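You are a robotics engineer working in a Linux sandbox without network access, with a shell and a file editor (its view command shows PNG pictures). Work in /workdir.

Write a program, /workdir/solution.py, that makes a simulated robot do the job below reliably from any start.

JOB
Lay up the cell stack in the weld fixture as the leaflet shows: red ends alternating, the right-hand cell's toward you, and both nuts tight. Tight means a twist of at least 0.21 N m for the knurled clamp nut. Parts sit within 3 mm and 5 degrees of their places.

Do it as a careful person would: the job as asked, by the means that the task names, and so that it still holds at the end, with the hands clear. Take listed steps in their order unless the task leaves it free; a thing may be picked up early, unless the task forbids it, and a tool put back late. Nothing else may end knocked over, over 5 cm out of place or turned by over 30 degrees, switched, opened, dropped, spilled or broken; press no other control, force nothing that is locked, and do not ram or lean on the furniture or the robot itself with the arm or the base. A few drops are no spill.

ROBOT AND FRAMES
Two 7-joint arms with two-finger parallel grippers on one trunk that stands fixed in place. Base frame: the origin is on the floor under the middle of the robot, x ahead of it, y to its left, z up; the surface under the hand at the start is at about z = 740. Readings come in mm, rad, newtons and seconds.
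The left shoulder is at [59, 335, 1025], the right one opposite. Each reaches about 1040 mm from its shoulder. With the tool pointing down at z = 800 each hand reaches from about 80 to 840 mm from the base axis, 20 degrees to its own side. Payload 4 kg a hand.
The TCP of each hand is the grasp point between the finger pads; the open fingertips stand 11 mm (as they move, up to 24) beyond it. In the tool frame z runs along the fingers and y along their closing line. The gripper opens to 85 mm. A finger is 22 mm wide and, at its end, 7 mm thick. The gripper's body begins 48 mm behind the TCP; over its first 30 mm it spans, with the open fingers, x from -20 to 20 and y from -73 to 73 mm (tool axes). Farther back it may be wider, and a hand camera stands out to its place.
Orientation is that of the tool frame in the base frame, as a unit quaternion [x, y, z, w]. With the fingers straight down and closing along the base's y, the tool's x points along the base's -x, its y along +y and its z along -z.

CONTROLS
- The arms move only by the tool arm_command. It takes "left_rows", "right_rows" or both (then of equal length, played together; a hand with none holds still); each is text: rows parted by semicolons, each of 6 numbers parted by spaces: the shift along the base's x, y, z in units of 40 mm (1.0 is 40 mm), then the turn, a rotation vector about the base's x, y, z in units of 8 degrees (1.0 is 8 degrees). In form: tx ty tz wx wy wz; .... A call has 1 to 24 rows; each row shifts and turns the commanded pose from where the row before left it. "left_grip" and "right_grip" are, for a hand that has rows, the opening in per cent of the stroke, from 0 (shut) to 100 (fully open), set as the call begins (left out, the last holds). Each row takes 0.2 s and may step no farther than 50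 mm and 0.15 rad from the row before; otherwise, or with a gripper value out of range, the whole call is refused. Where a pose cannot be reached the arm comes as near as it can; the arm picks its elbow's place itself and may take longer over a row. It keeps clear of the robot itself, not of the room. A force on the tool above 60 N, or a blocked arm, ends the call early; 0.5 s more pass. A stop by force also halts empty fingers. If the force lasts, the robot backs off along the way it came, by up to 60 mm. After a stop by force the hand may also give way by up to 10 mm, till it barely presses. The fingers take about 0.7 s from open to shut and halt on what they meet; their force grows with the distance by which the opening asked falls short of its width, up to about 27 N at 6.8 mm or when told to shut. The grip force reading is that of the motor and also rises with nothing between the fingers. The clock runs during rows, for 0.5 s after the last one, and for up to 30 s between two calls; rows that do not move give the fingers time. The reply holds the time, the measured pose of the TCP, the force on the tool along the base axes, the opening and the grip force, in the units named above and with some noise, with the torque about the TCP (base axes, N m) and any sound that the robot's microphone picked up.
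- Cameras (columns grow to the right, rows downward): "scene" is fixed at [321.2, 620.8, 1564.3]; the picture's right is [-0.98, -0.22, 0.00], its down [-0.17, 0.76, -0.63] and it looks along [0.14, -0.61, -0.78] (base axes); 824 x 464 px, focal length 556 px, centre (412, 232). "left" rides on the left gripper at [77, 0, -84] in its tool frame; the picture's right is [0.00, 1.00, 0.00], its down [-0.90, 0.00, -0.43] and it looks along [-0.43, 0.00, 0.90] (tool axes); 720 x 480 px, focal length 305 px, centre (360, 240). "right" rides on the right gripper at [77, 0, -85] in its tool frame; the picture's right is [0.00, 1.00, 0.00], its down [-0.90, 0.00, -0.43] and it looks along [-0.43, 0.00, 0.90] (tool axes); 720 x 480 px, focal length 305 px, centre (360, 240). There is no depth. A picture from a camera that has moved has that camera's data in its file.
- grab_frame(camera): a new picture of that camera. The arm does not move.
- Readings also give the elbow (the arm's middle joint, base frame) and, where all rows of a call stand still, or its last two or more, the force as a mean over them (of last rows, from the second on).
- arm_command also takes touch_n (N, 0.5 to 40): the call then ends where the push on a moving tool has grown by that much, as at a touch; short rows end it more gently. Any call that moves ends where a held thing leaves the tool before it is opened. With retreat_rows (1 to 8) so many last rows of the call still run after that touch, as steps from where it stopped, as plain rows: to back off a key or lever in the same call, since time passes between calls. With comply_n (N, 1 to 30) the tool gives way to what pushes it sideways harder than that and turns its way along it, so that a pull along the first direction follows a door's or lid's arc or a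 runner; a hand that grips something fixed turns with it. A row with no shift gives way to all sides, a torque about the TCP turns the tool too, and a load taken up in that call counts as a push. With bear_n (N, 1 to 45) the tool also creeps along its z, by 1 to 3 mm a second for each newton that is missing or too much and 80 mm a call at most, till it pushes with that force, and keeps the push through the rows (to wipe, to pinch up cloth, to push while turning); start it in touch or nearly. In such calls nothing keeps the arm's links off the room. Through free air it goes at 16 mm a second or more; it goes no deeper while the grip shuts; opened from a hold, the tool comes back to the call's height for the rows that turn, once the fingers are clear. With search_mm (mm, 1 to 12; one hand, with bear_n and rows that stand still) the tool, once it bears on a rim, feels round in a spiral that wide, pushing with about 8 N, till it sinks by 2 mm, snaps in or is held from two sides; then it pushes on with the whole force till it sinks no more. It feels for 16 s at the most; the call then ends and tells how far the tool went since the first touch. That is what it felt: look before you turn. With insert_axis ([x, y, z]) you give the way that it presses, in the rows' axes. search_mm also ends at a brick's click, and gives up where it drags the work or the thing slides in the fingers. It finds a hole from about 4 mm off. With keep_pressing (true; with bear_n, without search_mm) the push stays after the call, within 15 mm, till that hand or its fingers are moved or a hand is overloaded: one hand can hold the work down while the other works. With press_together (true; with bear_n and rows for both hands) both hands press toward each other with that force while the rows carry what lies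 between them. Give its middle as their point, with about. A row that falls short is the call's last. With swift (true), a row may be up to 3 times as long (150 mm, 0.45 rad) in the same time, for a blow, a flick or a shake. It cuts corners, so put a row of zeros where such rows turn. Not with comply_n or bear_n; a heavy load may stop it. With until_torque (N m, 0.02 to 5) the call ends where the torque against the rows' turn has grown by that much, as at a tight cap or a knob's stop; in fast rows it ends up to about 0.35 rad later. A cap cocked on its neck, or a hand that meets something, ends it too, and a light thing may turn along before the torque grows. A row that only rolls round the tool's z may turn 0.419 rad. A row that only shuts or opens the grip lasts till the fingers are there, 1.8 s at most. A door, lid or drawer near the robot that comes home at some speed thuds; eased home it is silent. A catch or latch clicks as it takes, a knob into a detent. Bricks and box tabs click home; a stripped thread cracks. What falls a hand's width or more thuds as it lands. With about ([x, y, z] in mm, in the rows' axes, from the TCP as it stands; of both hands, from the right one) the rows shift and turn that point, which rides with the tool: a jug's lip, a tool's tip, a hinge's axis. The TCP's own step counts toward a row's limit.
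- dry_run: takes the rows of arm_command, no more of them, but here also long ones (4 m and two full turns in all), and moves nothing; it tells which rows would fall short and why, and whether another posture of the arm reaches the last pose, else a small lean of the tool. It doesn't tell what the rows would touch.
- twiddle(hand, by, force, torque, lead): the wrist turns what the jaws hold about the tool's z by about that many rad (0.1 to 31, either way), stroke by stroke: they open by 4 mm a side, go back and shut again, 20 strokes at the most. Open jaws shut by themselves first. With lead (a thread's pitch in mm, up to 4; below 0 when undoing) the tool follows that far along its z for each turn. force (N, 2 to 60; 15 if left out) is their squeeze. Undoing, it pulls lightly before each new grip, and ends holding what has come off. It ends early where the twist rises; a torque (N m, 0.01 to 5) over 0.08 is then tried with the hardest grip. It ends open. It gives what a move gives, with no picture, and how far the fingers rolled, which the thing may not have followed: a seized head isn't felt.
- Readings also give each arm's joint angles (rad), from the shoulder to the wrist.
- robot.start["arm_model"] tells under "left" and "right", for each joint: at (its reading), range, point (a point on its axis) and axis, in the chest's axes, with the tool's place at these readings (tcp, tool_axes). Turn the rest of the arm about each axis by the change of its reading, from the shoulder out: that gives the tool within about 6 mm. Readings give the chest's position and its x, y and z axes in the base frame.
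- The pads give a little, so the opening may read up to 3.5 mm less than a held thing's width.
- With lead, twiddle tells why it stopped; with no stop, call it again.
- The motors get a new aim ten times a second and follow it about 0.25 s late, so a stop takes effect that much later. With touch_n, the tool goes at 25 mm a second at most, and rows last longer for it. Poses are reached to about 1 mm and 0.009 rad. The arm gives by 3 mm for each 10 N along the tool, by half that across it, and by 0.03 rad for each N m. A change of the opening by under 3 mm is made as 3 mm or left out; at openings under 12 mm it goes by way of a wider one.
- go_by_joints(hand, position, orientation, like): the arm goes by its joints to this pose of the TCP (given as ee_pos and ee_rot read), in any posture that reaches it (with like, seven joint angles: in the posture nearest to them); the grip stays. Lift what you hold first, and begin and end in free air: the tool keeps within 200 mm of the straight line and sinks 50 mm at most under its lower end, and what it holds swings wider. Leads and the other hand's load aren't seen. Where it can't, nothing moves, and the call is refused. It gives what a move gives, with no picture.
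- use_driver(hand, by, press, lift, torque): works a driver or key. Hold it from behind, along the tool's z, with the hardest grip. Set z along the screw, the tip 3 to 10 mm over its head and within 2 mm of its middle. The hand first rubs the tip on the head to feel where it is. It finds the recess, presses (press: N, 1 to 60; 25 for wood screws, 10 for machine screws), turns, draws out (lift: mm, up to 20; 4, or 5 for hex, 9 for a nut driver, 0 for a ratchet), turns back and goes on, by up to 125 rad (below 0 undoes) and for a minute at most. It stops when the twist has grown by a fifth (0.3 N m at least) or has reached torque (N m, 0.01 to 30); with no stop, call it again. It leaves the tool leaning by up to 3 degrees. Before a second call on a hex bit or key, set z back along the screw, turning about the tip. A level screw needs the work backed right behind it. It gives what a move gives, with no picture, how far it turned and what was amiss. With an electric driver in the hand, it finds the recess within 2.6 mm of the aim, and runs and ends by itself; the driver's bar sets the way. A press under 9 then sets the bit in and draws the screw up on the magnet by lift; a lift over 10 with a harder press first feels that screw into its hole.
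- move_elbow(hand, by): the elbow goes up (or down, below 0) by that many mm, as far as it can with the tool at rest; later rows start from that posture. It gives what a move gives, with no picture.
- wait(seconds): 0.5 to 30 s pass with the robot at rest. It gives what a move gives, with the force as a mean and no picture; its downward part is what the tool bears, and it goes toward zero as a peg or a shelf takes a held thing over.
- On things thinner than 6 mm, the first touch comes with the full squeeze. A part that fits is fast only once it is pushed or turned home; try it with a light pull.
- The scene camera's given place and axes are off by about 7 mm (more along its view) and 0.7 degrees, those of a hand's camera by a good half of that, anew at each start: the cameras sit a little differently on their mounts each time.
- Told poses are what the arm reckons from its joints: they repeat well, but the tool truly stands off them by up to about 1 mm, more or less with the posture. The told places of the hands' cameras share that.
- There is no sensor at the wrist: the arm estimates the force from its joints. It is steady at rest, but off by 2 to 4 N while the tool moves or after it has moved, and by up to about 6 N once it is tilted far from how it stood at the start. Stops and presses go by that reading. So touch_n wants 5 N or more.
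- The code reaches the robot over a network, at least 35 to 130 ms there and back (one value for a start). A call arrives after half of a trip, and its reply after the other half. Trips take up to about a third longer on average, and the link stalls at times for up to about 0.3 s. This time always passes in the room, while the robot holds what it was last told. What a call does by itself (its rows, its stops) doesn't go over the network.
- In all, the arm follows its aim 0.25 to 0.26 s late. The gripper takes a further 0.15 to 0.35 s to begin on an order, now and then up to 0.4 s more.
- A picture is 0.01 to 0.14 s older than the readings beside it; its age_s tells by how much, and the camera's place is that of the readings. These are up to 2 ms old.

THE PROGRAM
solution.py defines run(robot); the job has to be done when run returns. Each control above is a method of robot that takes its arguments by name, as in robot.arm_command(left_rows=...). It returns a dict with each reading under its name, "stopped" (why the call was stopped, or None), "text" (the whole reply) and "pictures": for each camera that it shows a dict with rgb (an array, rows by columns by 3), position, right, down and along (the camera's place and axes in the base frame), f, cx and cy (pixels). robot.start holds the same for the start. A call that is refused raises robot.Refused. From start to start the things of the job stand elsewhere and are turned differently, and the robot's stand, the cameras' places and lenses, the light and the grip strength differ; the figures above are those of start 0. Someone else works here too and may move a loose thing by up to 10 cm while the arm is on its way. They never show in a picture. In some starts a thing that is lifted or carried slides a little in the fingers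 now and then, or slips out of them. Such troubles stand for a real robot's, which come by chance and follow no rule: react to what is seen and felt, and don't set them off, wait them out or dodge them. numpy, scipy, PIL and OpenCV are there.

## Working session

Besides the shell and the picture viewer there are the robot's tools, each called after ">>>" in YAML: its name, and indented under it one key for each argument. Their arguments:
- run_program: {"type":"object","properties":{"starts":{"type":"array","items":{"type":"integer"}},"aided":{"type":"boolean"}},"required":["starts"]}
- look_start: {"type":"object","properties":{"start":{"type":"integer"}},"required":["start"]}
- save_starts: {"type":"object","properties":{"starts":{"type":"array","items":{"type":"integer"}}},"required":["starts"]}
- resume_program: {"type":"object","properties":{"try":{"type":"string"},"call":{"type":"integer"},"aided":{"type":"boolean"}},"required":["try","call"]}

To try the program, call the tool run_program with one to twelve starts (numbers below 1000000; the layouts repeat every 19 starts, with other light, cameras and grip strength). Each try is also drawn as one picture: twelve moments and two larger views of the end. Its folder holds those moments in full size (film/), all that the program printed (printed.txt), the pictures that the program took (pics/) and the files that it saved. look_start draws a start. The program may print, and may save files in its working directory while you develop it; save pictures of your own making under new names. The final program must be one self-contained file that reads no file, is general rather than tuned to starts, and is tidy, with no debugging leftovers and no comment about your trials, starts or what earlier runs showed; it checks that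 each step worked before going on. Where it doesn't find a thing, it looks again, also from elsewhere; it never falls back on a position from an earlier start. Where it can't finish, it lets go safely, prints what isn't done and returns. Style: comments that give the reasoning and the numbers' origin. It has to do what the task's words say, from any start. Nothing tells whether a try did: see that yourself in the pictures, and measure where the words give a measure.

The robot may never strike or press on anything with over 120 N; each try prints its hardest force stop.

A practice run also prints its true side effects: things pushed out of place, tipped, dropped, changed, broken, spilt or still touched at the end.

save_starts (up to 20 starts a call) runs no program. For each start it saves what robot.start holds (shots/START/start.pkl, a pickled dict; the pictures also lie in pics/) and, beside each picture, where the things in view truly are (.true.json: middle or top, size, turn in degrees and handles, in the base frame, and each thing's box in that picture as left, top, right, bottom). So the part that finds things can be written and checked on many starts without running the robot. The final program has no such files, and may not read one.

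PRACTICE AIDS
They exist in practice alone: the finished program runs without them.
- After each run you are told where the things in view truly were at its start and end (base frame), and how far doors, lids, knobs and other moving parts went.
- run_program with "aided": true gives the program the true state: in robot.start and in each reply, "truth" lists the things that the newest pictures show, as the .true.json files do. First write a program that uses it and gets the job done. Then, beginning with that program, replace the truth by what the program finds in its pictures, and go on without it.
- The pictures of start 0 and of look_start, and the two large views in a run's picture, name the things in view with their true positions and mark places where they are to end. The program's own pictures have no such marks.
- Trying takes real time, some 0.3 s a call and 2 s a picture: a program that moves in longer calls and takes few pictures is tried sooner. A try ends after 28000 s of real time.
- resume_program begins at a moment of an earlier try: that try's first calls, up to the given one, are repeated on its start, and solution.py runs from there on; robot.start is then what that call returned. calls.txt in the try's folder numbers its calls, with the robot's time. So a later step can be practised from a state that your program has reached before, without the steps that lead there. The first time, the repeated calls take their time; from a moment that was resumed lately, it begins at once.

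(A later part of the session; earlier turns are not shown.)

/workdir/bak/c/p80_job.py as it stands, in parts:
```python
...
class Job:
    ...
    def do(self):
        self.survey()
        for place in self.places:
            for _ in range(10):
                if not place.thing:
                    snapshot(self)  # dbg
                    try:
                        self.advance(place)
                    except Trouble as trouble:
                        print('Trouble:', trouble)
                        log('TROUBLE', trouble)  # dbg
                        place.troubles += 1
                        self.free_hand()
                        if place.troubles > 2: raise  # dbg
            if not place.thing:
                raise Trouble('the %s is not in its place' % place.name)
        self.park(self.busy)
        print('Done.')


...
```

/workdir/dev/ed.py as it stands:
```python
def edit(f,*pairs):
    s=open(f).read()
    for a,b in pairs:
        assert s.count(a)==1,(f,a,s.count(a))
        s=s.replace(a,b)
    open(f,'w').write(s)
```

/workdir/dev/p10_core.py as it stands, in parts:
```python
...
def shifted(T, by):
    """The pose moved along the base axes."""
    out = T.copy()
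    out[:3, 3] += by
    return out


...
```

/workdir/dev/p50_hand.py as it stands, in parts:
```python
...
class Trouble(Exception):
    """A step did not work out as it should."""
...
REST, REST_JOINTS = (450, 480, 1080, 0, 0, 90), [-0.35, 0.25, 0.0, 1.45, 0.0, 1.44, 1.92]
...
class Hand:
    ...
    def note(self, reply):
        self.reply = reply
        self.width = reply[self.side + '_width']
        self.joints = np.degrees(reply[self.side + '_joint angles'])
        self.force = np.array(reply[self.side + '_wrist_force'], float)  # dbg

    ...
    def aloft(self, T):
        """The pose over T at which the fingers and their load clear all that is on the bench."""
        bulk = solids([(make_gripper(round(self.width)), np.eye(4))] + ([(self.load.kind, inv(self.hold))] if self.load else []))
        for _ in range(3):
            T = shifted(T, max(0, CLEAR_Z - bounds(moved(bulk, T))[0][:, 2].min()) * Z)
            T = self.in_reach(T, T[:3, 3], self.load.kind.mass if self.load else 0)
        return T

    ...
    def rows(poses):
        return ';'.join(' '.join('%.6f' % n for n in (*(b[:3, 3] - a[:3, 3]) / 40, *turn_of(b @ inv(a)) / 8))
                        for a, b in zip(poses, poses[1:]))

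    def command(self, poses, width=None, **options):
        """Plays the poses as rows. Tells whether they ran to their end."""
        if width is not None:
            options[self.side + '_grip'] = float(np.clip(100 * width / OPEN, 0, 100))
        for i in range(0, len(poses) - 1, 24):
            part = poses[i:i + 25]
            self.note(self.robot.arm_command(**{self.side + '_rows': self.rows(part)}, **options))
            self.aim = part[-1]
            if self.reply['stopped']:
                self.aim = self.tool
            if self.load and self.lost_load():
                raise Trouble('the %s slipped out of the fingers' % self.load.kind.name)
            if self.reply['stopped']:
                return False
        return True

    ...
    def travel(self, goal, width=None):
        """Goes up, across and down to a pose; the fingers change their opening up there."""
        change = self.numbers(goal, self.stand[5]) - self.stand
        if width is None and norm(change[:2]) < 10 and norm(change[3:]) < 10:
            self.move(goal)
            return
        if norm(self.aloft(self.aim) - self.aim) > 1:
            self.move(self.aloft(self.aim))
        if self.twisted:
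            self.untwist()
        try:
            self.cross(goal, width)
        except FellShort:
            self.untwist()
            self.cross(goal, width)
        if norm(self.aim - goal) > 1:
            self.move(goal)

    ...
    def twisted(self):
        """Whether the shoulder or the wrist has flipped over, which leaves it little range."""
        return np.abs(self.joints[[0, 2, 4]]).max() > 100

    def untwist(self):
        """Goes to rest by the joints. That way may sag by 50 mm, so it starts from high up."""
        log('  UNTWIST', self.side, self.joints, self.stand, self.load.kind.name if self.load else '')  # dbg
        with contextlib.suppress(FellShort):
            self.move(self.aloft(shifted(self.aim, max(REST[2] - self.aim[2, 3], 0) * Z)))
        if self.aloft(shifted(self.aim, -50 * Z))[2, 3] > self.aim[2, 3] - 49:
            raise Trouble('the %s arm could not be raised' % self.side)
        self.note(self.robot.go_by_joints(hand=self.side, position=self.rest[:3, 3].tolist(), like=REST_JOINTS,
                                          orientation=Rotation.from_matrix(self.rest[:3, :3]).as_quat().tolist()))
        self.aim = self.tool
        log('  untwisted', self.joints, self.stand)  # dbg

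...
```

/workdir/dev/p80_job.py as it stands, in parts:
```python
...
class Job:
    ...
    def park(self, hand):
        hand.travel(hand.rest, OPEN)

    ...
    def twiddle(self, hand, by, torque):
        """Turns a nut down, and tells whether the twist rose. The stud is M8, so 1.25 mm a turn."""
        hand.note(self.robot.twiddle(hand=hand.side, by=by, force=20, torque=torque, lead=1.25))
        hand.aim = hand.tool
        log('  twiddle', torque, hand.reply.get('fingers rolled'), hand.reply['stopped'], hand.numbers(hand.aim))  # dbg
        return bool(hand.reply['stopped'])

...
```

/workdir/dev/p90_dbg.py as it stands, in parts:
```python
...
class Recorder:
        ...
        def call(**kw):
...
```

```bash
cd /workdir/dev; cat p80*.py | sed -n 420,600p; cat p65*.py
```

```text
            if self.seated(move):
                thing.views = []
                return
            over = norm(thing.pose[:2, 3] - move.goal[:2, 3]) < 4
            if thing not in self.bench.things or not over or thing.kind in BUSBARS or attempt == 2:
                break
            if thing.kind is NUT:
                move.hand.travel(thing.pose @ move.grasp.pose, opening(move.grasp.width, PICK_PLAY))
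                self.tighten(move)
            else:
                self.press(move)
        place.move, thing.loose = None, True
        raise Trouble('the %s does not sit right' % place.name)

    # ------------------------------------------------------------ the steps

    def choose(self, moves):
        """The cheapest of the moves that the arm's joints allow."""
        for move in sorted(moves, key=lambda move: move.cost)[:12]:
            hand, take, leave = move.hand, pick_pose(move.hand, move.grasp, move.thing.pose), move.goal @ move.grasp.pose
            self.use(hand)
            up, over = (hand.aloft(shifted(T, (CLEAR_Z - at[2, 3]) * Z)) for T, at in ((take, move.thing.pose), (leave, move.goal)))
            onward = [over, shifted(leave, (move.place.entry + 15 if move.place else 15) * Z), leave]
            if hand.allows([hand.aloft(take), take, up] + onward * (not move.relay)):
                return move
            log('  not allowed', hand.side, hand.numbers(take), hand.numbers(leave))  # dbg
        return None

    def best_move(self, planners, place):
        """A move in two parts takes longer, so it is weighed only where the direct ones are awkward."""
        moves = [move for planner in planners for move in planner.direct(place)]
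        return (self.choose([move for move in moves if move.cost < AWKWARD])
                or self.choose([move for move in moves if move.cost >= AWKWARD]
                               + [move for planner in planners for move in planner.indirect(place)]))

    def plan(self, places):
        """The next move toward filling one of these places. What has fallen may be in the way of
        the rest, so it goes first if it can."""
        bench = self.bench
        if not any(place.move for place in self.places):
            for thing in hemmed_in(self.hands, bench, self.fixture.pose, self.places):
                move = self.choose(Planner(self.hands, bench, thing).staging(next(p for p in self.places if p.kind is thing.kind)))
                if move:
                    return move
        kinds = [place.kind for place in places]
        for kind in bench.missing():
            if kind in kinds and bench.lost[kind] or kind is kinds[0] and not bench.loose(kind):
                self.search(kind)
        planners = functools.lru_cache(None)(lambda thing: Planner(self.hands, bench, thing))
        for fallen, place in itertools.product((True, False), places):
            move = self.best_move([planners(thing) for thing in bench.loose(place.kind) if thing.fallen == fallen], place)
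            if move:
                return move
        found = sorted((thing for kind in kinds for thing in bench.loose(kind)), key=lambda thing: -thing.fallen * thing.middle[2])
        if not found:
            raise Trouble('no %s was found' % kinds[0].name)
        if found[0].fallen or found[0].kind not in SHEETS:
            self.shove(found[0])
        bench.forget(found[0])
        raise Trouble('the %s could not be taken as it lay' % found[0].kind.name)

    def advance(self, places):
        """Makes one move toward filling one of these places."""
        move = self.move = self.plan(places)
        log(move.place.name if move.place else 'STAGE ' + move.thing.kind.name, 'RESCUE' * move.rescue, 'RELAY' * move.relay, move.hand.side, 'cost %.1f' % move.cost, gshow(move.grasp), show(move.thing.pose), '->', show(move.goal))  # dbg
        if not move.rescue and not self.inspect(move):
            return
        # The try is held against this grasp till it has succeeded, so that another is chosen next.
        self.bench.snags.append(pick_pose(move.hand, move.grasp, move.thing.pose))
        self.approach(move)
        self.grab(move)
        if move.grasp.use == 'raise':
            self.stand_up(move)
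            return
        self.lift(move)
        if move.relay:
            move = self.hand_over(move)
        if move.place:
            self.insert(move)
            self.confirm(move)
        else:
            self.set_down(move, move.goal)
        self.bench.snags.pop()

    def tidy_up(self):
        """After each move, done or not: what is still held is put down, and what has left the
        fingers, or lies and may have been stirred by them, will have to be found again."""
        hand, move, self.move = self.busy, self.move, None
        if hand.load and not hand.lost_load():
            with contextlib.suppress(Trouble):
                self.set_down(move, move.origin)
        held, hand.load = hand.load, None
        if held and not hand.lost_load():
            # The arm can't get there, so the thing is lowered onto whatever is under it.
            hand.feel(shifted(hand.aim, (BENCH_Z - hand.aim[2, 3]) * Z))
            hand.grip(opening(hand.width, PICK_PLAY))
        if held:
            held.pose = hand.tool @ inv(hand.hold)
        for thing in [thing for thing in self.bench.things if thing is held or thing.fallen and not thing.views]:
            self.bench.forget(thing)

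    def work(self, step):
        """Fills the places of one step. They are all looked at again if there was trouble meanwhile,
        and in the last step, whose parts only lie in their windows."""
        troubles, doubtful = 0, list(step) * (step is self.steps[-1])
        for _ in range(8 * len(step) + MOST_TROUBLES):
            snapshot(self)  # dbg
            places = [place for place in step if not place.move]
            if not places and not doubtful:
                return
            try:
                if places:
                    self.advance(places)
                else:
                    self.confirm(doubtful.pop().move)
            except (Trouble, self.robot.Refused) as trouble:
                print('Trouble:', trouble)
                log('TROUBLE', trouble)  # dbg
                troubles, doubtful = troubles + 1, list(step)
            self.tidy_up()
            if troubles > MOST_TROUBLES:
                break
        raise Trouble('a step could not be finished')

    def do(self):
        try:
            self.survey()
            for step in self.steps:
                self.work(step)
        except (Trouble, self.robot.Refused) as trouble:
            print('Giving up:', trouble)
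        for hand in self.hands:
            with contextlib.suppress(Trouble, self.robot.Refused):
                self.park(hand)
        left = [place.name for place in self.places if not place.move]
        print('Not in place: ' + ', '.join(left) if left else 'The stack is laid up and both nuts are tight.')


MOST_TROUBLES = 15      # in one step


def run(robot):
    robot = Recorder(robot)  # dbg
    try:  # dbg
        Job(robot).do()  # dbg
    except Exception:  # dbg
        import traceback; log(traceback.format_exc()); print('CRASH')  # dbg
    finally:  # dbg
        robot.save()  # dbg
    return  # dbg
    Job(robot).do()


# ---------------------------------------------------------------- finding a thing that has fallen

MAT = Shape()
MAT.solid((-2000, -2000, 0), (2000, 2000, BENCH_Z))


class Clues:
    """What one picture says about a missing thing. A pixel of one of its colours counts 1 for
    it, but only 0.2 if what is known to be there has that colour too. Any other counts -1, save
    those of another missing thing, and the fixture's floor as a steel plate mirrors it. The
    leaflet shows all the parts, so it counts for none."""

    def __init__(self, view, kind, bench):
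        grid = np.stack(np.meshgrid(*[np.arange(1, n, 3) for n in view.size]), -1)
        eye, rays = view.camera[:3, 3], view.rays(grid.reshape(-1, 2))
        bare = bench.is_bare(view.on_plane(grid.reshape(-1, 2), BENCH_Z))
        depths = [np.where(bare, 1e4, 2e4), np.where(bare, 2e4, 1e4)]
        depths += [other.meets(carry(inv(T), eye), rays @ T[:3, :3], 1.5) for other, T in bench.others()]
        floor = depths[2] * rays[:, 2] < BENCH_Z + FLOOR + 1 - eye[2]       # the fixture is the first thing
        depths.insert(2, np.where(floor, depths[2], np.inf))
        owner, self.depth = (np.float32(one).reshape(grid.shape[:2]).repeat(3, 0).repeat(3, 1)[:view.size[1], :view.size[0]]
                             for one in (np.argmin(depths, 0), np.min(depths, 0)))
        known = np.zeros_like(view.open)
        # Where the mat has not been seen, there may be any dull thing.
        for n, names in enumerate([('bench',), ('grey', 'dark'), ('slate',)] + [
                other.colours + ('yellow',) * (other is PLATE) for other, _ in bench.others()]):
            known = np.where(owner == n, np.max([view.colour(name) for name in names], 0), known)
        printed = np.isin(owner, [n for n, thing in enumerate(bench.things, 3) if thing.kind is LEAFLET])
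        value = np.where(printed, 1, 2 - 0.8 * known / 255)
        excused = [other.colours[0] for other in bench.missing() if other is not kind] + ['slate'] * (kind is PLATE)
        least = np.max([0 * view.open] + [view.colour(name) for name in excused], 0)
        self.worth = np.float32([(np.maximum(view.colour(name) * value, least) / 255 - 1) * view.open for name in kind.colours])
        self.obstacles = solids([(MAT, np.eye(4))] + [one for one in bench.others() if one[0] is not LEAFLET])
        # As a picture, the clues show the thing's outline and little else.
        self.view = copy.copy(view)
        self.view.image = cv2.GaussianBlur(np.maximum(self.worth.max(0), 0.2) * 100, (0, 0), 1)[..., None].repeat(3, 2)

    def at(self, points, colours):
        """The worth of points that have the colours of these numbers; 0 where they are hidden."""
        view = self.view
        seen = points @ np.float32(view.back[:3, :3].T) + np.float32(view.back[:3, 3])
        column, row = ((seen[..., i] / np.maximum(seen[..., 2], 1) * view.f + view.centre[i] + 0.5).astype(np.int32) for i in (0, 1))
        shown = (column > 0) & (column < view.size[0]) & (row > 0) & (row < view.size[1])
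        column, row = column * shown, row * shown
        return self.worth[colours, row, column] * (shown & (seen[..., 2] < self.depth[row, column] + 4))


def cover(clues, kind, places, turns, strict):
    """For each pose (of the thing's middle), the worth of the picture area that its skin covers.
    What speaks against it, and how deep it is in the bench or in other things, counts so many times."""
    colours, points, normals = (np.array(part) for part in zip(*kind.skin))
    colours = np.array([kind.colours.index(name) for name in colours])
    skin = np.float32(points - kind.height / 2 * Z) @ np.float32(turns.inv().as_matrix()) + np.float32(places[:, None])
    middle, _, half = (part[0] for part in solids([(kind, pose(-kind.height / 2 * Z))]))
    bulk = places + turns.apply(middle), turns.inv().as_matrix(), np.tile(half, (len(places), 1))
    total = strict * np.minimum(gaps(bulk, clues[0].obstacles, -2) + 2, 0) / 400
    for one in clues:
        sight, worth = one.view.camera[:3, 3] - places, one.at(skin, colours)
        area = np.maximum(turns.inv().apply(sight) @ normals.T, 0) / np.linalg.norm(sight, axis=1, keepdims=True)
        total = total + (np.where(worth < 0, strict * worth, worth) * area).mean(1) / len(clues)
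    return total


def leaders(places, scores, count):
    """The numbers of the best few, of which no more than about a third are from one spot."""
    order = np.argsort(-scores)[:6 * count]
    near = np.linalg.norm(places[order, None] - places[order], axis=2) < 40
    return order[np.argsort(np.tril(near, -1).sum(1) > count / 3, kind='stable')[:count]]


def fallen_guesses(clues, kind, near, radius):
    """Poses of any tilt at which a thing covers the most clues, best first. They are climbed
    toward from many random ones, set where the pictures agree on one of its colours."""
    chance = np.random.default_rng(0)
    places = near + chance.uniform((-radius, -radius, 2), (radius, radius, 130), (int(4 * radius ** 2), 3))
    votes = np.max([sum(one.at(np.float32(places), n) for one in clues) for n in range(len(kind.colours))], 0)
    places = np.tile(places[np.argsort(-votes)[:300]], (20, 1))
    turns = Rotation.random(len(places), chance)
    scores, size = cover(clues, kind, places, turns, 0.5), max(np.abs(point).max() for _, point, _ in kind.skin)
    for count, strict in zip(np.geomspace(400, 20, 30).astype(int), np.geomspace(0.5, 3, 30)):
        # Each pose is replaced by the best of a family of its own, which lie at all sorts of distances.
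        family = leaders(places, scores, count)[:, None].repeat(2400 // count, 1)
        steps = np.geomspace(0.25, 0.005, family.size)[chance.permutation(family.size), None]
        steps[::family.shape[1]] = 0
        places = places[family.ravel()] + chance.normal(0, 0.7 * size, (family.size, 3)) * steps
        turns = Rotation.from_rotvec(chance.normal(0, 1, (family.size, 3)) * steps) * turns[family.ravel()]
        scores = cover(clues, kind, places, turns, strict)
        best = scores.reshape(family.shape).argmax(1) + np.arange(count) * family.shape[1]
        places, turns, scores = places[best], turns[best], scores[best]
    return [nudge([*places[n], *turns[n].as_rotvec(degrees=True)]) @ pose(-kind.height / 2 * Z) for n in leaders(places, scores, 10)]


def tumbled_fit(views, kind, T, reach, others):
    """Fits a thing that may lie any way. Gives its pose and the share of its edges that are met."""
    middle = T @ pose((0, 0, kind.height / 2))
    turn = reach * (1 if kind.height > 24 else 4)
    T, _ = settle(views, kind, T, (reach, reach, reach, turn, turn, turn if kind.period else 1e-3), reach, others, middle)
    return T, edges_met(views, kind, T, others)


def fallen_sighting(views, kind, bench, near, radius):
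    """The likeliest sighting of a missing thing that may lie any way: its score, and the thing."""
    clues, fits = [Clues(view, kind, bench) for view in views], []
    middle, chance = pose(kind.height / 2 * Z), np.random.default_rng(0)

    def rate(start, reach):
        T, edges = tumbled_fit(views, kind, start, reach, bench.others())
        worth = cover(clues, kind, (T @ middle)[None, :3, 3], Rotation.from_matrix(T[None, :3, :3]), 1)[0]
        log('    ', round(edges, 2), round(worth, 2), bench.has_room(kind, T), show(T @ middle)) if VERBOSE else 0  # dbg
        fits.append((edges * max(worth, 0) ** 0.25 * (1 if bench.has_room(kind, T) else 0.4), T))
        fits.sort(key=lambda one: -one[0])

    for start in fallen_guesses(clues, kind, near, radius):
        rate(start, 3)
        rate(tumbled_fit([one.view for one in clues], kind, start, kind.height / 7, bench.others())[0], 3)
    # Colours leave the pose rather open where they are those of the background, so edges have to tell.
    for n in range(60):
        if not 0.05 < fits[0][0] < 0.45:
            break
        step = chance.normal(0, (*kind.height / np.array([5, 16, 12]), 8, 3, 3))
        rate(fits[n % 4][1] @ middle @ nudge(step) @ inv(middle), 3 + kind.height / 20)
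    score, T = fits[0]
    # Sheets and nuts are the same either way up.
    thing = Thing(kind, T @ pose((0, 0, kind.height), roll=180) if kind in (*SHEETS, NUT) and T[2, 2] < 0 else T)
    thing.views = views
    return score, thing


def hunches(views, kind, bench):
    """The three spots on the bench over which the pictures agree best on a missing thing's colour."""
    votes = np.zeros((3, *bench.bare.shape), np.float32)
    for view in views:
        clues = Clues(view, kind, bench)
        votes += [clues.at(np.float32(bench.GRID[:, :, 0] + z * Z), 0) for z in (10, 30, 60)]
    votes = cv2.GaussianBlur(np.maximum(votes.max(0), 0), (0, 0), kind.height / 25)
    for _ in range(3):
        spot = bench.GRID[np.unravel_index(votes.argmax(), votes.shape)][0]
        votes[np.linalg.norm(bench.GRID[:, :, 0] - spot, axis=2) < 120] = 0
        yield spot
```

```bash
cd /workdir/dev; cat p40*.py; cat p60*.py
```

```text
# ---------------------------------------------------------------- pictures

BENCH_Z = 740.0

# The hand camera in the tool frame, as the task gives it.
MOUNT = pose((76.85, 0, -84.55), pitch=-25.48) @ pose(yaw=90)

# Ranges of log(red / green), log(blue / green) and log(brightest / 128), taken from samples
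# of each material in pictures whose light is evened out on the green bench mat.
COLOURS = {'bench': ((-0.45, -0.12), (-0.33, -0.04), (-0.8, 0.5)),
           'slate': ((-0.55, -0.05), (0.0, 0.45), (-0.8, 0.8)),
           'cream': ((-0.06, 0.2), (-0.3, 0.08), (0.05, 9)),
           'pale': ((-0.12, 0.18), (-0.2, 0.18), (-0.2, 9)),
           'grey': ((-0.19, 0.18), (-0.18, 0.22), (-0.6, 9)),
           'blue': ((-9, -0.05), (0.2, 9), (-9, 9)),
           'dark': ((-0.15, 0.25), (-0.2, 0.28), (-9, 0.0)),
           'red': ((0.35, 9), (-0.2, 9), (-9, 9)),
           'orange': ((0.28, 9), (-9, -0.3), (-9, 9)),
           'yellow': ((-0.1, 0.32), (-9, -0.25), (-9, 9)),
           'brass': ((-0.08, 0.28), (-1.3, 0.0), (-0.4, 9)),
           'metal': ((-0.06, 0.85), (-1.3, 0.0), (-0.4, 9))}


class View:
    """One picture of a hand's camera."""

    def __init__(self, picture, width, errors):
        self.f = picture['f']
        self.centre = np.array([picture['cx'], picture['cy']]) - 0.5
        self.told = pose(picture['position'])
        axes = np.transpose([picture['right'], picture['down'], picture['along']])
        self.told[:3, :3] = Rotation.from_matrix(axes).as_matrix()
        self.correct(errors)
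        self.image = cv2.GaussianBlur(np.asarray(picture['rgb'], np.float32), (0, 0), 0.7)
        self.size = np.array(self.image.shape[1::-1])
        self.maps = {}
        # The mat is the only green thing; scaling it to one value takes out exposure and cast.
        some = self.image[::4, ::4].reshape(-1, 3)
        mat = some[(some[:, 1] > 1.12 * some[:, 0]) & (some[:, 1] > 1.03 * some[:, 2]) & (some[:, 1] > 40)]
        if len(mat) > 200:
            self.image *= np.float32((100, 128, 108) / np.median(mat, 0))
        self.open = np.ones(self.image.shape[:2], np.uint8)
        for low, high in make_fingers(width).boxes:
            corners = self.project(carry(self.tool, list(itertools.product(*zip(low - 1, high + 1)))))
            cv2.fillConvexPoly(self.open, cv2.convexHull(np.round(corners).astype(np.int32)), 0)

    def correct(self, errors):
        """Takes in what the told figures are off by: the camera on its mount (6 numbers), the
        fingers (3) and the whole arm (3)."""
        told = shifted(self.told, errors[9:12])
        self.camera, self.tool = told @ nudge(errors[:6]), told @ inv(MOUNT) @ pose(errors[6:9])
        self.back = inv(self.camera)

    def project(self, points):
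        seen = carry(self.back, points)
        return self.centre + self.f * seen[..., :2] / np.maximum(seen[..., 2:], 1)

    def rays(self, pixels):
        """For each pixel, the step along its line of sight that goes 1 mm deeper into the picture."""
        return np.c_[(pixels - self.centre) / self.f, np.ones(len(pixels))] @ self.camera[:3, :3].T

    def on_plane(self, pixels, z):
        """Where the rays through these pixels meet a level plane."""
        rays = self.rays(pixels)
        return self.camera[:3, 3] + rays * (z - self.camera[2, 3]) / np.minimum(rays[:, 2:], -1e-3)

    def read(self, image, pixels, margin=0):
        """An image's values at these pixels, 0 outside of it."""
        inside = ((pixels >= margin) & (pixels <= self.size - 1 - margin)).all(-1)
        index = (np.where(inside[..., None], pixels, 0) + 0.5).astype(np.int32)
        return image[index[..., 1], index[..., 0]] * inside

    def shows(self, points, margin=0):
        """Which points are in the picture and not behind the fingers."""
        return self.read(self.open, self.project(points), margin) > 0

    def looks_down_on(self, points, degrees):
        """Which points are seen at no more than this angle from straight above."""
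        ray = self.camera[:3, 3] - points
        return ray[..., 2] > np.linalg.norm(ray, axis=-1) * math.cos(math.radians(degrees))

    def sample(self, pixels):
        pixels = pixels.astype(np.float32)
        return cv2.remap(self.image, pixels[..., 0], pixels[..., 1], cv2.INTER_CUBIC,
                         borderMode=cv2.BORDER_REPLICATE)

    def colour(self, name):
        """How well each pixel beside the fingers fits a colour, from 0 to 255; 'no red' is the
        opposite of 'red'."""
        if not self.maps:
            red, green, blue = cv2.split(np.log(self.image + 4))
            tones = (red - green, blue - green, np.maximum(np.maximum(red, green), blue) - math.log(132))
            for key, ranges in COLOURS.items():
                inside = [np.minimum(tone - low, high - tone) for tone, (low, high) in zip(tones, ranges)]
                self.maps[key] = np.uint8(255 * np.clip(0.5 + np.minimum.reduce(inside) / 0.08, 0, 1)) * self.open
        if name not in self.maps:
            self.maps[name] = (255 - self.maps[name[3:]]) * self.open
        return self.maps[name]


def colour_match(view, patches, places, turn):
    """How well the picture's colours fit a thing, turned by the pose `turn`, at each of these
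    places: a product over its patches, in which one wrong patch leaves a quarter."""
    score = np.ones(len(places))
    for colour, points in patches:
        left = np.flatnonzero(score > 0.4)
        pixels = view.project(places[left, None] + points @ turn[:3, :3].T)
        shown = view.read(view.open, pixels)
        fitting = view.read(view.colour(colour), pixels).sum(1) / 255
        # A patch that is out of sight counts as doubtful, not as wrong.
        score[left] *= (0.004 + (fitting + 0.003) / (shown.sum(1) + 0.01)) ** 0.25
    return score


def colour_at(view, kind, T, alone=False):
    """The same at one pose; alone: whatever lies round the thing."""
    patches = [patch for patch in kind.patches if not (alone and patch[0].startswith(('no ', 'bench')))]
    return colour_match(view, patches, T[None, :3, 3], T)[0]


def guesses(view, kind, z, yaws, most):
    """The likeliest upright poses of a thing with its foot at height z, by colour alone: each
    pixel of its first colour is taken for its first point, at each of the turns."""
    colour, anchor = kind.patches[0][0], kind.patches[0][1][0]
    radius = max(np.abs(points[:, :2]).max() for _, points in kind.patches)
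    grain = 4.0 if kind.count == 1 and radius > 115 else 2.0
    rows, columns = np.nonzero(view.colour(colour) > 100)
    spots = view.on_plane(np.c_[columns, rows], z + anchor[2])
    spots = spots[view.looks_down_on(spots, 65 if grain > 2 else 52)]
    spots = spots[np.unique(np.round(spots[:, :2] / grain) @ (1, 1e4), return_index=True)[1]]
    places, scores = [], []
    for yaw in yaws:
        places.append(spots - carry(pose(yaw=yaw), anchor))
        scores.append(colour_match(view, kind.patches, places[-1], pose(yaw=yaw)))
    places, scores, turns = np.concatenate(places), np.concatenate(scores), np.repeat(yaws, len(spots))
    found = []
    while len(found) < most and scores.max(initial=0) > 0.45:
        best = scores.argmax()
        off, turn = np.linalg.norm(places - places[best], axis=1), wrap(turns - turns[best], kind.period or 360)
        # Colours fit over a range of poses; its middle is the best guess.
        weight = np.exp((scores - scores[best]) / 0.02) * (off < 6 * grain) * (np.abs(turn) < 40)
        weight /= weight.sum()
        found.append((scores[best], pose(weight @ places, turns[best] + weight @ turn)))
        scores[off < 8 * grain] = 0
    return found


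# ---------------------------------------------------------------- what is where

def settle(views, kind, T, spread, reach, others=(), about=None):
    """Fits a thing's pose to the edges that lie within so many mm of it in some pictures. spread
    tells how far it may shift and turn in the frame `about` (its top, unless given). Gives the
    pose and, for each picture, the share of its visible edges that are met."""
    about = T @ pose((0, 0, kind.height)) if about is None else about
    rest = inv(about) @ T
    pixels = max(3.0, reach * views[-1].f / norm(about[:3, 3] - views[-1].camera[:3, 3]))
    reaches = np.geomspace(pixels, 2, 2 + int(math.log2(pixels / 1.5)))
    x, met = fit(lambda x: [(view, kind, about @ nudge(x) @ rest, others) for view in views], spread, reaches)
    return about @ nudge(x) @ rest, np.array([m.sum() / (len(m) + 5) for m in met])


def calibrate(views, T):
    """From pictures of the fixture at about T, taken from three sides with the fingers open:
    the errors of camera and fingers, the fixture's pose, and how well the edges are met."""
    pads, unmasked = make_open_pads(), copy.copy(views[0])
    unmasked.open = np.ones_like(unmasked.open)

    def scene(x, with_pads):
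        for view in (*views, unmasked):
            view.correct(np.r_[x[:9], 0, 0, 0])
        return ([(view, FIXTURE, T @ nudge(x[9:]), ()) for view in views]
                + [(unmasked, pads, unmasked.tool, ())] * with_pads)

    # The fingers are so near that they only come within reach of the fit in its second part.
    spread = (4, 4, 6, 0.5, 0.5, 0.5, 0.7, 0.7, 0.7, 6, 6, 1, 0.1, 0.1, 3)
    x, _ = fit(lambda x: scene(x, False), spread, (14, 8, 4))
    x, met = fit(lambda x: scene(x, True), spread, (6, 3, 2), x)
    return x[:9], T @ nudge(x[9:]), min(m.sum() / (len(m) + 5) for m in met)


def loose_spread(kind):
    """Tall things may lean in or on a rack; low ones lie flat."""
    if kind.height > 50:
        return 5, 5, 4, 2.5, 1.5, 5
    return 4, 4, 1.5, 0.3, 0.3, 15 if kind.period else 1e-3


def known_spread(kind):
    """Once a thing has been measured from several sides, a single picture may move it along the
    bench but hardly up, nor pitch it."""
    return np.array(loose_spread(kind)) * (1, 1, 0.12, 1, 0.2, 1)


def best_fit(views, kind, starts, others, spread=loose_spread):
    """The best of the fits of a loose thing from some starting poses, and its score."""
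    fits = [settle(views, kind, T, spread(kind), 6, others) for T in starts]
    return max(((T, met.mean()) for T, met in fits), key=lambda one: one[1])


def edge_match(view, kind, T, others=()):
    """The share of a thing's edges that are met, with a short edge counting like a long one."""
    edges = Edges(view, kind, T, 2, others)
    return edges.met(view, T) @ edges.weights / (edges.weights.sum() + 1)


def edges_met(views, kind, T, others):
    """The share of a thing's edge points that are met, over several pictures."""
    met = np.concatenate([Edges(view, kind, T, 2, others).met(view, T) for view in views])
    return met.sum() / (len(met) + 10)


def held_pose(view, kind, T, frame):
    """The pose of a thing between the fingers, which was at T unless it has slid. The pads leave
    it free to shift and to pitch in the x-z plane of `frame`, and a round thing to turn."""
    turn = 3 if kind in LUGS else 0.3
    about = T @ frame
    kept = settle([view], kind, T, (0.7, 0.3, 0.7, 0.2, 0.4, turn), 1.2, (), about)[0]
    fits = [(edge_match(view, kind, kept) + 0.08, kept)]

    def slide(z, pitch, spread, reach, per_mm):
        start = about @ pose((0, 0, z), pitch=pitch)
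        slid = settle([view], kind, start @ inv(frame), spread, reach, (), start)[0]
        change = inv(about) @ slid @ frame
        cost = per_mm * (norm(change[:3, 3]) + 2 * norm(turn_of(change)))
        fits.append((edge_match(view, kind, slid) - cost - (change[2, 3] > 0.5), slid))

    for z in (-2, -5, -8):
        slide(z, 0, (0.7, 0.3, 3, 0.2, 1, turn), 3, 0.005)
    # A right fit meets half of the edges or more. If none does, the thing has swung far.
    if max(score for score, _ in fits) < 0.35:
        for z, pitch in itertools.product((-2, -9, -16), range(-28, 29, 7)):
            slide(z, pitch, (3, 0.3, 4, 0.2, 4, turn), 5, 0.002)
    log('  held', ['%.2f' % s for s, _ in fits], show(inv(about) @ max(fits[1:], key=lambda one: one[0])[1] @ frame))  # dbg
    return max(fits, key=lambda one: one[0])[1]


def side_pose(view, kind, T, frame, fingers):
    """The same from a picture of the thing's side, in which it is found however far it has slid."""
    fits = []
    for x, z, pitch in sorted(itertools.product((0, -12, 12), (0, -10, 10), range(-30, 31, 10)), key=norm):
        start = T @ frame @ pose((x, 0, z), pitch=pitch)
        slid, (edges,) = settle([view], kind, start @ inv(frame), (6, 1, 6, 0.3, 6, 0.3), 8, fingers, start)
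        fits.append((edges, slid))
        if edges > 0.5:
            break
    log('  side', ' '.join('%.2f' % s for s, _ in fits))  # dbg
    edges, slid = max(fits, key=lambda one: one[0])
    return slid if edges > 0.3 else T


def sightings(view, kind, others):
    """Things of a kind in one picture, as (score, pose). True ones score 0.55 to 0.8 where they
    are seen well, look-alikes up to 0.4."""
    # Between two turns that are tried, the farthest patch moves by about 6 mm.
    radius = max(np.abs(points[:, :2]).max() for _, points in kind.patches)
    yaws = np.linspace(0, kind.period, max(1, math.ceil(kind.period * radius / 340)), endpoint=False)
    foot = BENCH_Z + RACK_FLOOR * {SEPARATOR: 1, PLATE: 1, CELL: 0.6}.get(kind, 0)      # a cell may be out of its rack
    found = []
    for _, T in guesses(view, kind, foot, yaws, kind.count + 2):
        # A lug's foot is nearly square, so colours can't tell its turn.
        turns = (0, 45, 90, 135) if kind in (RED_LUG, BLACK_LUG) else (0,)
        T, edges = best_fit([view], kind, [T @ pose(yaw=turn) for turn in turns], others)
        found.append((edges * colour_at(view, kind, T), T))
    return found


class Thing:
    def __init__(self, kind, T, loose=True):
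        self.kind, self.pose, self.loose = kind, T, loose
        self.views = []         # the pictures in which it was last measured closely

    @property
    def fallen(self):
        """Whether it is loose, and neither stands on the mat nor in or on the edge of a rack."""
        return self.loose and bool(tilt_of(self.pose) > 8 or self.pose[2, 3] > BENCH_Z + RACK_FLOOR + 5)

    @property
    def middle(self):
        return carry(self.pose, (0, 0, self.kind.height / 2))

    @property
    def top(self):
        return carry(self.pose, (0, 0, self.kind.height))

    @property
    def marks(self):
        """The points at which its colours are judged."""
        return carry(self.pose, np.concatenate([points for _, points in self.kind.patches]))


class Bench:
    """All that is known to stand on the bench, and where its mat has been seen bare."""

    GRID = np.stack(np.meshgrid(np.arange(150, 1050, 4.0), np.arange(-700, 700, 4.0), [BENCH_Z], indexing='ij'), -1)

    def __init__(self):
        self.things = []
        self.lost = collections.defaultdict(list)       # for each kind, where some were missed
        self.snags = []         # tool poses at which moves began that failed
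        self.bare = np.zeros(self.GRID.shape[:2], bool)

    def of(self, kind):
        return [thing for thing in self.things if thing.kind is kind]

    def loose(self, kind):
        return [thing for thing in self.of(kind) if thing.loose]

    def forget(self, thing):
        self.things.remove(thing)
        self.lost[thing.kind].append(np.r_[thing.middle[:2], BENCH_Z])

    def stir(self, thing):
        """When a thing is moved, the pictures of it and of what has fallen against it are out of date."""
        for other in self.things:
            if other is thing or other.fallen and gap(solids([(thing.kind, thing.pose)]), solids([(other.kind, other.pose)])) < 4:
                other.views = []

    def others(self, but=None):
        return [(thing.kind, thing.pose) for thing in self.things if thing is not but]

    def snags_at(self, tool):
        """How often the fingers failed there along the same line; with the same turn and lean it counts double."""
        return sum(1 + (norm(turn_of(inv(snag) @ tool)) < 15) for snag in self.snags
                   if norm(snag[:3, 3] - tool[:3, 3]) < 15 and abs(snag[:3, 1] @ tool[:3, 1]) > 0.8)

    def is_bare(self, points):
        """Which of these points lie over mat that has been seen."""
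        index = np.round((points[..., :2] - self.GRID[0, 0, 0, :2]) / 4).astype(int)
        index = np.clip(index, 0, np.array(self.bare.shape) - 1)
        return self.bare[index[..., 0], index[..., 1]]

    def add_rack(self, rack, views):
        """Tries a rack wherever two or more things would stand in its slots."""
        starts = [pose((*thing.pose[:2, 3], BENCH_Z), yaw_of(thing.pose)) @ pose((0, -y, 0))
                  for y, _, kind in rack.slots for thing in self.of(kind)]
        fits = []
        for n, T in enumerate(starts):
            if sum(norm(other[:3, 3] - T[:3, 3]) < 8 for other in starts[n:]) == 2:
                fits.append(settle(views, rack, T, (3, 2, 1e-3, 1e-3, 1e-3, 1), 4, self.others()))
        log('  rack', [(round(e.sum(), 1), show(inv(self.things[0].pose) @ T)) for T, e in fits])  # dbg
        if fits:
            self.things.append(Thing(rack, max(fits, key=lambda one: one[1].sum())[0], loose=False))

    def add_leaflet(self, fixture):
        """The leaflet stands where its foot best fills the gap in the mat behind the fixture."""
        def points(xs, ys):
            return np.array(list(itertools.product(xs, ys, [0])), float)

        places = carry(fixture, points(range(120, 340, 4), range(-150, 150, 8)))
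        inside = points((6, 40), range(-205, 206, 10))
        outside = np.r_[points([-4], range(-205, 206, 10)), points(range(5, 60, 5), (-222, 222))]
        fits = []
        for yaw in np.arange(-20, 20.1, 1.5):
            shares = [self.is_bare(places[:, None] + carry(pose(yaw=yaw), some)).mean(1) for some in (outside, inside)]
            score = shares[0] - shares[1]
            fits.append((score.max(), yaw, score.argmax()))
        _, yaw, best = max(fits)
        self.things.append(Thing(LEAFLET, pose(places[best], yaw), loose=False))

    def uncovered(self, view, thing):
        """Which of a thing's marks are not behind other things."""
        return ~np.any([shape.hides(carry(inv(T), view.camera[:3, 3]), carry(inv(T), thing.marks), 1.0)
                        for shape, T in self.others(thing)], 0)

    def judges(self, view, thing):
        """Whether a picture would have to show a thing well, if it is still there."""
        return view.looks_down_on(thing.top, 40) and (view.shows(thing.marks, 5) & self.uncovered(view, thing)).mean() > 0.9

    def refit(self, views, thing, spread=loose_spread):
        """A tall thing's foot is easily taken for an edge of its rack, so upright is tried too."""
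        upright = pose(thing.top - thing.kind.height * Z, yaw_of(thing.pose))
        starts = [thing.pose, upright] if tilt_of(thing.pose) > 1 else [thing.pose]
        return best_fit(views, thing.kind, starts, self.others(thing), spread)

    def check(self, views, thing, close=False):
        """Measures a thing that is within a few mm of where it was, or else forgets it. Unless the
        look is a close one, it has to be plainly gone for that, as a fallen thing may half hide it."""
        scores = []
        for view in views:
            T, edges = self.refit([view], thing, known_spread)
            scores.append(edges * colour_at(view, thing.kind, T, alone=True))
            if scores[-1] > 0.3:
                if close or norm(thing.top - carry(T, (0, 0, thing.kind.height))) > 3:
                    thing.pose = T
                return
        if close or max(scores, default=1) < 0.12:
            log('  FORGET', thing.kind.name, show(thing.pose), np.array(scores), close)  # dbg
            self.forget(thing)

    def seated(self, thing, seat, proud):
        """Measures a thing that should be at its seat, but may stand up to so many mm proud of it.
        The job allows 3 mm and 5 degrees; a nut has to be down to within its last turn."""
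        kind, views = thing.kind, thing.views
        spread = (2, 1.5, 3, 1, 1.5, 3 if kind.period else 1e-3) if kind is not NUT else (0.5, 0.5, 3, 0.3, 0.3, 1e-3)
        fits = [settle(views, kind, shifted(seat, z * Z), spread, 3, self.others(thing))
                for z in np.arange(0, min(proud, 30) + 1, 4)]
        T, edges = max(fits, key=lambda one: one[1].mean())
        miss = inv(seat) @ T
        score = edges.mean() * max(colour_at(view, kind, T, alone=True) for view in views)
        log('  seated', edges, round(score, 2), show(miss), np.array([f[1].mean() for f in fits]))  # dbg
        thing.pose = T
        if score < 0.25:
            self.forget(thing)
            return False
        return norm(miss[:2, 3]) < 2.5 and norm(turn_of(miss)) < 4.5 and miss[2, 3] < (1.2 if kind is NUT else 2.5)

    def missing(self):
        return [kind for kind in PARTS if len(self.of(kind)) < kind.count]

    def take_in(self, views):
        """Brings the record of the standing things up to date from new pictures."""
        for view in views:
            points = self.GRID[:, :, 0]
            self.bare |= ((view.read(view.colour('bench'), view.project(points)) > 127)
                          & view.looks_down_on(points, 55))
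        for thing in [thing for thing in self.things if thing.loose and not thing.fallen]:
            self.check([view for view in views if self.judges(view, thing)], thing)
        known = len(self.things)
        for kind in self.missing():
            found = [one for view in views for one in sightings(view, kind, self.others())]
            for score, T in sorted(found, key=lambda one: -one[0]):
                if score > 0.48 and len(self.of(kind)) < kind.count and self.has_room(kind, T):
                    self.things.append(Thing(kind, T))
        # One picture leaves depth and lean rather open; several from different sides don't.
        for thing in self.things[known:]:
            some = [view for view in views if view.shows(thing.top) and view.looks_down_on(thing.top, 55)]
            thing.pose = self.refit(some or views, thing)[0]
            edges = edges_met(some or views, thing.kind, thing.pose, self.others(thing))
            log('  new', thing.kind.name, show(thing.pose), round(edges, 2))  # dbg
            if edges < 0.35 or thing.fallen:
                self.forget(thing)

    def has_room(self, kind, T):
        """A new thing can't be inside a known one, nor be a second sighting of it. The leaflet
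        may have given way."""
        top = carry(T, (0, 0, kind.height))
        return (all(norm(thing.top - top) > 20 for thing in self.of(kind))
                and gap(solids([(kind, T)]), solids([one for one in self.others() if one[0] is not LEAFLET])) > -5)
```

```bash
cd /workdir/dev; mkdir -p ../bak/f; cp p*.py ../bak/f/; cat > /tmp/e.py <<'EOF'
from ed import edit
edit('p50_hand.py', '''    @property
    def tool(self):''', '''    def call(self, control, **arguments):
        """Runs one of the robot's controls that move the arm."""
        try:
            self.note(control(**arguments))
        except self.robot.Refused as refusal:
            raise Trouble('a move of the %s arm was refused: %s' % (self.side, refusal))

    @property
    def tool(self):''')
edit('p50_hand.py', '''            self.note(self.robot.arm_command(**{self.side + '_rows': self.rows(part)}, **options))
''', '''            self.call(self.robot.arm_command, **{self.side + '_rows': self.rows(part)}, **options)
''')
edit('p50_hand.py', '''        if self.twisted:
            self.untwist()
        try:''', '''        if self.twisted and not self.load:
            self.untwist()
        try:''')
edit('p50_hand.py', '''        return np.abs(self.joints[[0, 2, 4]]).max() > 100
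''', '''        return np.abs(self.joints[[0, 2]]).max() > 100 or abs(self.joints[4]) > 150 or self.joints[5] < 0
''')
edit('p50_hand.py', '''        """Goes to rest by the joints. That way may sag by 50 mm, so it starts from high up."""
''', '''        """Goes to rest by the joints, if there is a way. That may sag by 50 mm, so it starts from high up."""
''')
edit('p50_hand.py', '''        if self.aloft(shifted(self.aim, -50 * Z))[2, 3] > self.aim[2, 3] - 49:
            raise Trouble('the %s arm could not be raised' % self.side)
        self.note(self.robot.go_by_joints(hand=self.side, position=self.rest[:3, 3].tolist(), like=REST_JOINTS,
                                          orientation=Rotation.from_matrix(self.rest[:3, :3]).as_quat().tolist()))
        self.aim = self.tool
''', '''        if self.aloft(shifted(self.aim, -50 * Z))[2, 3] < self.aim[2, 3] - 49:
            with contextlib.suppress(Trouble):
                self.call(self.robot.go_by_joints, hand=self.side, position=self.rest[:3, 3].tolist(), like=REST_JOINTS,
                          orientation=Rotation.from_matrix(self.rest[:3, :3]).as_quat().tolist())
                self.aim = self.tool
''')
edit('p80_job.py', '''        hand.note(self.robot.twiddle(hand=hand.side, by=by, force=20, torque=torque, lead=1.25))
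''', '''        hand.call(self.robot.twiddle, hand=hand.side, by=by, force=20, torque=torque, lead=1.25)
''')
edit('p80_job.py', '''            except (Trouble, self.robot.Refused) as trouble:
                print('Trouble:', trouble)''', '''            except Trouble as trouble:
                print('Trouble:', trouble)''')
edit('p80_job.py', '''        except (Trouble, self.robot.Refused) as trouble:
            print('Giving up:', trouble)''', '''        except Trouble as trouble:
            print('Giving up:', trouble)''')
edit('p80_job.py', '''            with contextlib.suppress(Trouble, self.robot.Refused):
                self.park(hand)''', '''            with contextlib.suppress(Trouble):
                self.park(hand)''')
EOF
PYTHONPATH=. python3 /tmp/e.py; grep -n "Refused" p*.py; cat t45.py; cat t46.py; ls ../runs 2>/dev/null | tail -20; ls .. 
```

```text
p50_hand.py:217:        with contextlib.suppress(self.robot.Refused):       # a way that is too long to be asked about
p80_job.py:535:            except (Trouble, self.robot.Refused) as trouble:
p80_job.py:549:        except (Trouble, self.robot.Refused) as trouble:
p80_job.py:552:            with contextlib.suppress(Trouble, self.robot.Refused):
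p90_dbg.py:44:        if name == 'Refused': return f
p90_dbg.py:47:            except self.robot.Refused as e:
# finder test on recorded search rounds: python3 t45.py [filter]
from t34 import *
import re,sys,lib
def cases(run):
    A,S=all_views(run)
    for l in open(f'/workdir/runs/{run}/log.txt'):
        m=re.match(r'\[(\d+) \d+s\]\s+sighting ([a-z ]+) \[([^\]]*)\] (\S+)',l)
        if m: yield A,S,int(m[1]),KINDS[m[2]],np.array(m[3].split(),float),m[4]
def bench_at(S,c):
    s=S[max(k for k in S if k<=c)]; return bench_of(s)
if __name__=='__main__':
    ims=[]
    for run in sys.argv[2:]:
        for A,S,c,kind,near,old in cases(run):
            if sys.argv[1] not in kind.name+' all' or c>450: continue
            ns=[n for n in sorted(A) if A[n][4]<=c][-4:]; vs_=[get_view(A,n) for n in ns]; b=bench_at(S,c)
            tr=[t for t in (vs_[-1].truth['things'] if isinstance(vs_[-1].truth,dict) else vs_[-1].truth or [])]
            for t in list(b.things):
                if t.kind in PARTS and t.kind is kind and not true_near(tr,kind,t.pose) or t.kind is kind and t.fallen and norm(t.middle[:2]-near[:2])<75: b.things.remove(t)
            t0=time.time(); sc,th=fallen_sighting(vs_,kind,b,near,180)
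            print(run,c,kind.name,near[:2],'old',old,'new %.2f'%sc,show(th.pose),true_near(tr,kind,th.pose),'%.0fs'%(time.time()-t0),flush=True)
from t45 import *
ims=[]; lib.VERBOSE=True
for run,cc in [a.split(':') for a in sys.argv[1:]]:
  for A,S,c,kind,near,old in cases(run):
    if c!=int(cc): continue
    ns=[n for n in sorted(A) if A[n][4]<=c][-4:]; vs_=[get_view(A,n) for n in ns]; b=bench_at(S,c)
    tr=vs_[-1].truth; tr=tr['things'] if isinstance(tr,dict) else tr
    for t in list(b.things):
        if t.kind is kind and (not true_near(tr,kind,t.pose) or t.fallen and norm(t.middle[:2]-near[:2])<60): b.things.remove(t)
    print([(t.kind.name,show(t.pose)) for t in b.things if t.kind in SHEETS],true_all(tr,kind))
    cl=[Clues(v,kind,b) for v in vs_]; sc,th=fallen_sighting(vs_,kind,b,near,180)
    for v,k in zip(vs_,cl):
        w=np.uint8(np.clip(np.stack([k.worth[0],k.worth[-1],k.worth[-1]],-1)*127+127,0,255))
        ims.append(vs(overlay(v,[(kind,th.pose,b.others())],1),w[::-1,::-1]))
save('../v/m.png',grid(ims,4,.5))
023_start15
023_start16
023_start17
023_start9
024_start18
024_start21
024_start28
024_start29
024_start30
024_start32
026_start29
026_start30
026_start5
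027_start21
028_start100
028_start112
028_start116
028_start33
028_start34
028_start35
bak
dev
pics
runs
shots
solution.py
start0
vTraceback (most recent call last):
  File "/tmp/e.py", line 2, in <module>
    edit('p50_hand.py', '''    @property
    ~~~~^^^^^^^^^^^^^^^^^^^^^^^^^^^^^^^^
        def tool(self):''', '''    def call(self, control, **arguments):
        ^^^^^^^^^^^^^^^^^^^^^^^^^^^^^^^^^^^^^^^^^^^^^^^^^^^^^^^^^^^^^^^^
    ...<6 lines>...
        @property
        ^^^^^^^^^
        def tool(self):''')
        ^^^^^^^^^^^^^^^^^^^
  File "/workdir/dev/ed.py", line 3, in edit
    for a,b in pairs:
        ^^^
ValueError: too many values to unpack (expected 2)
```

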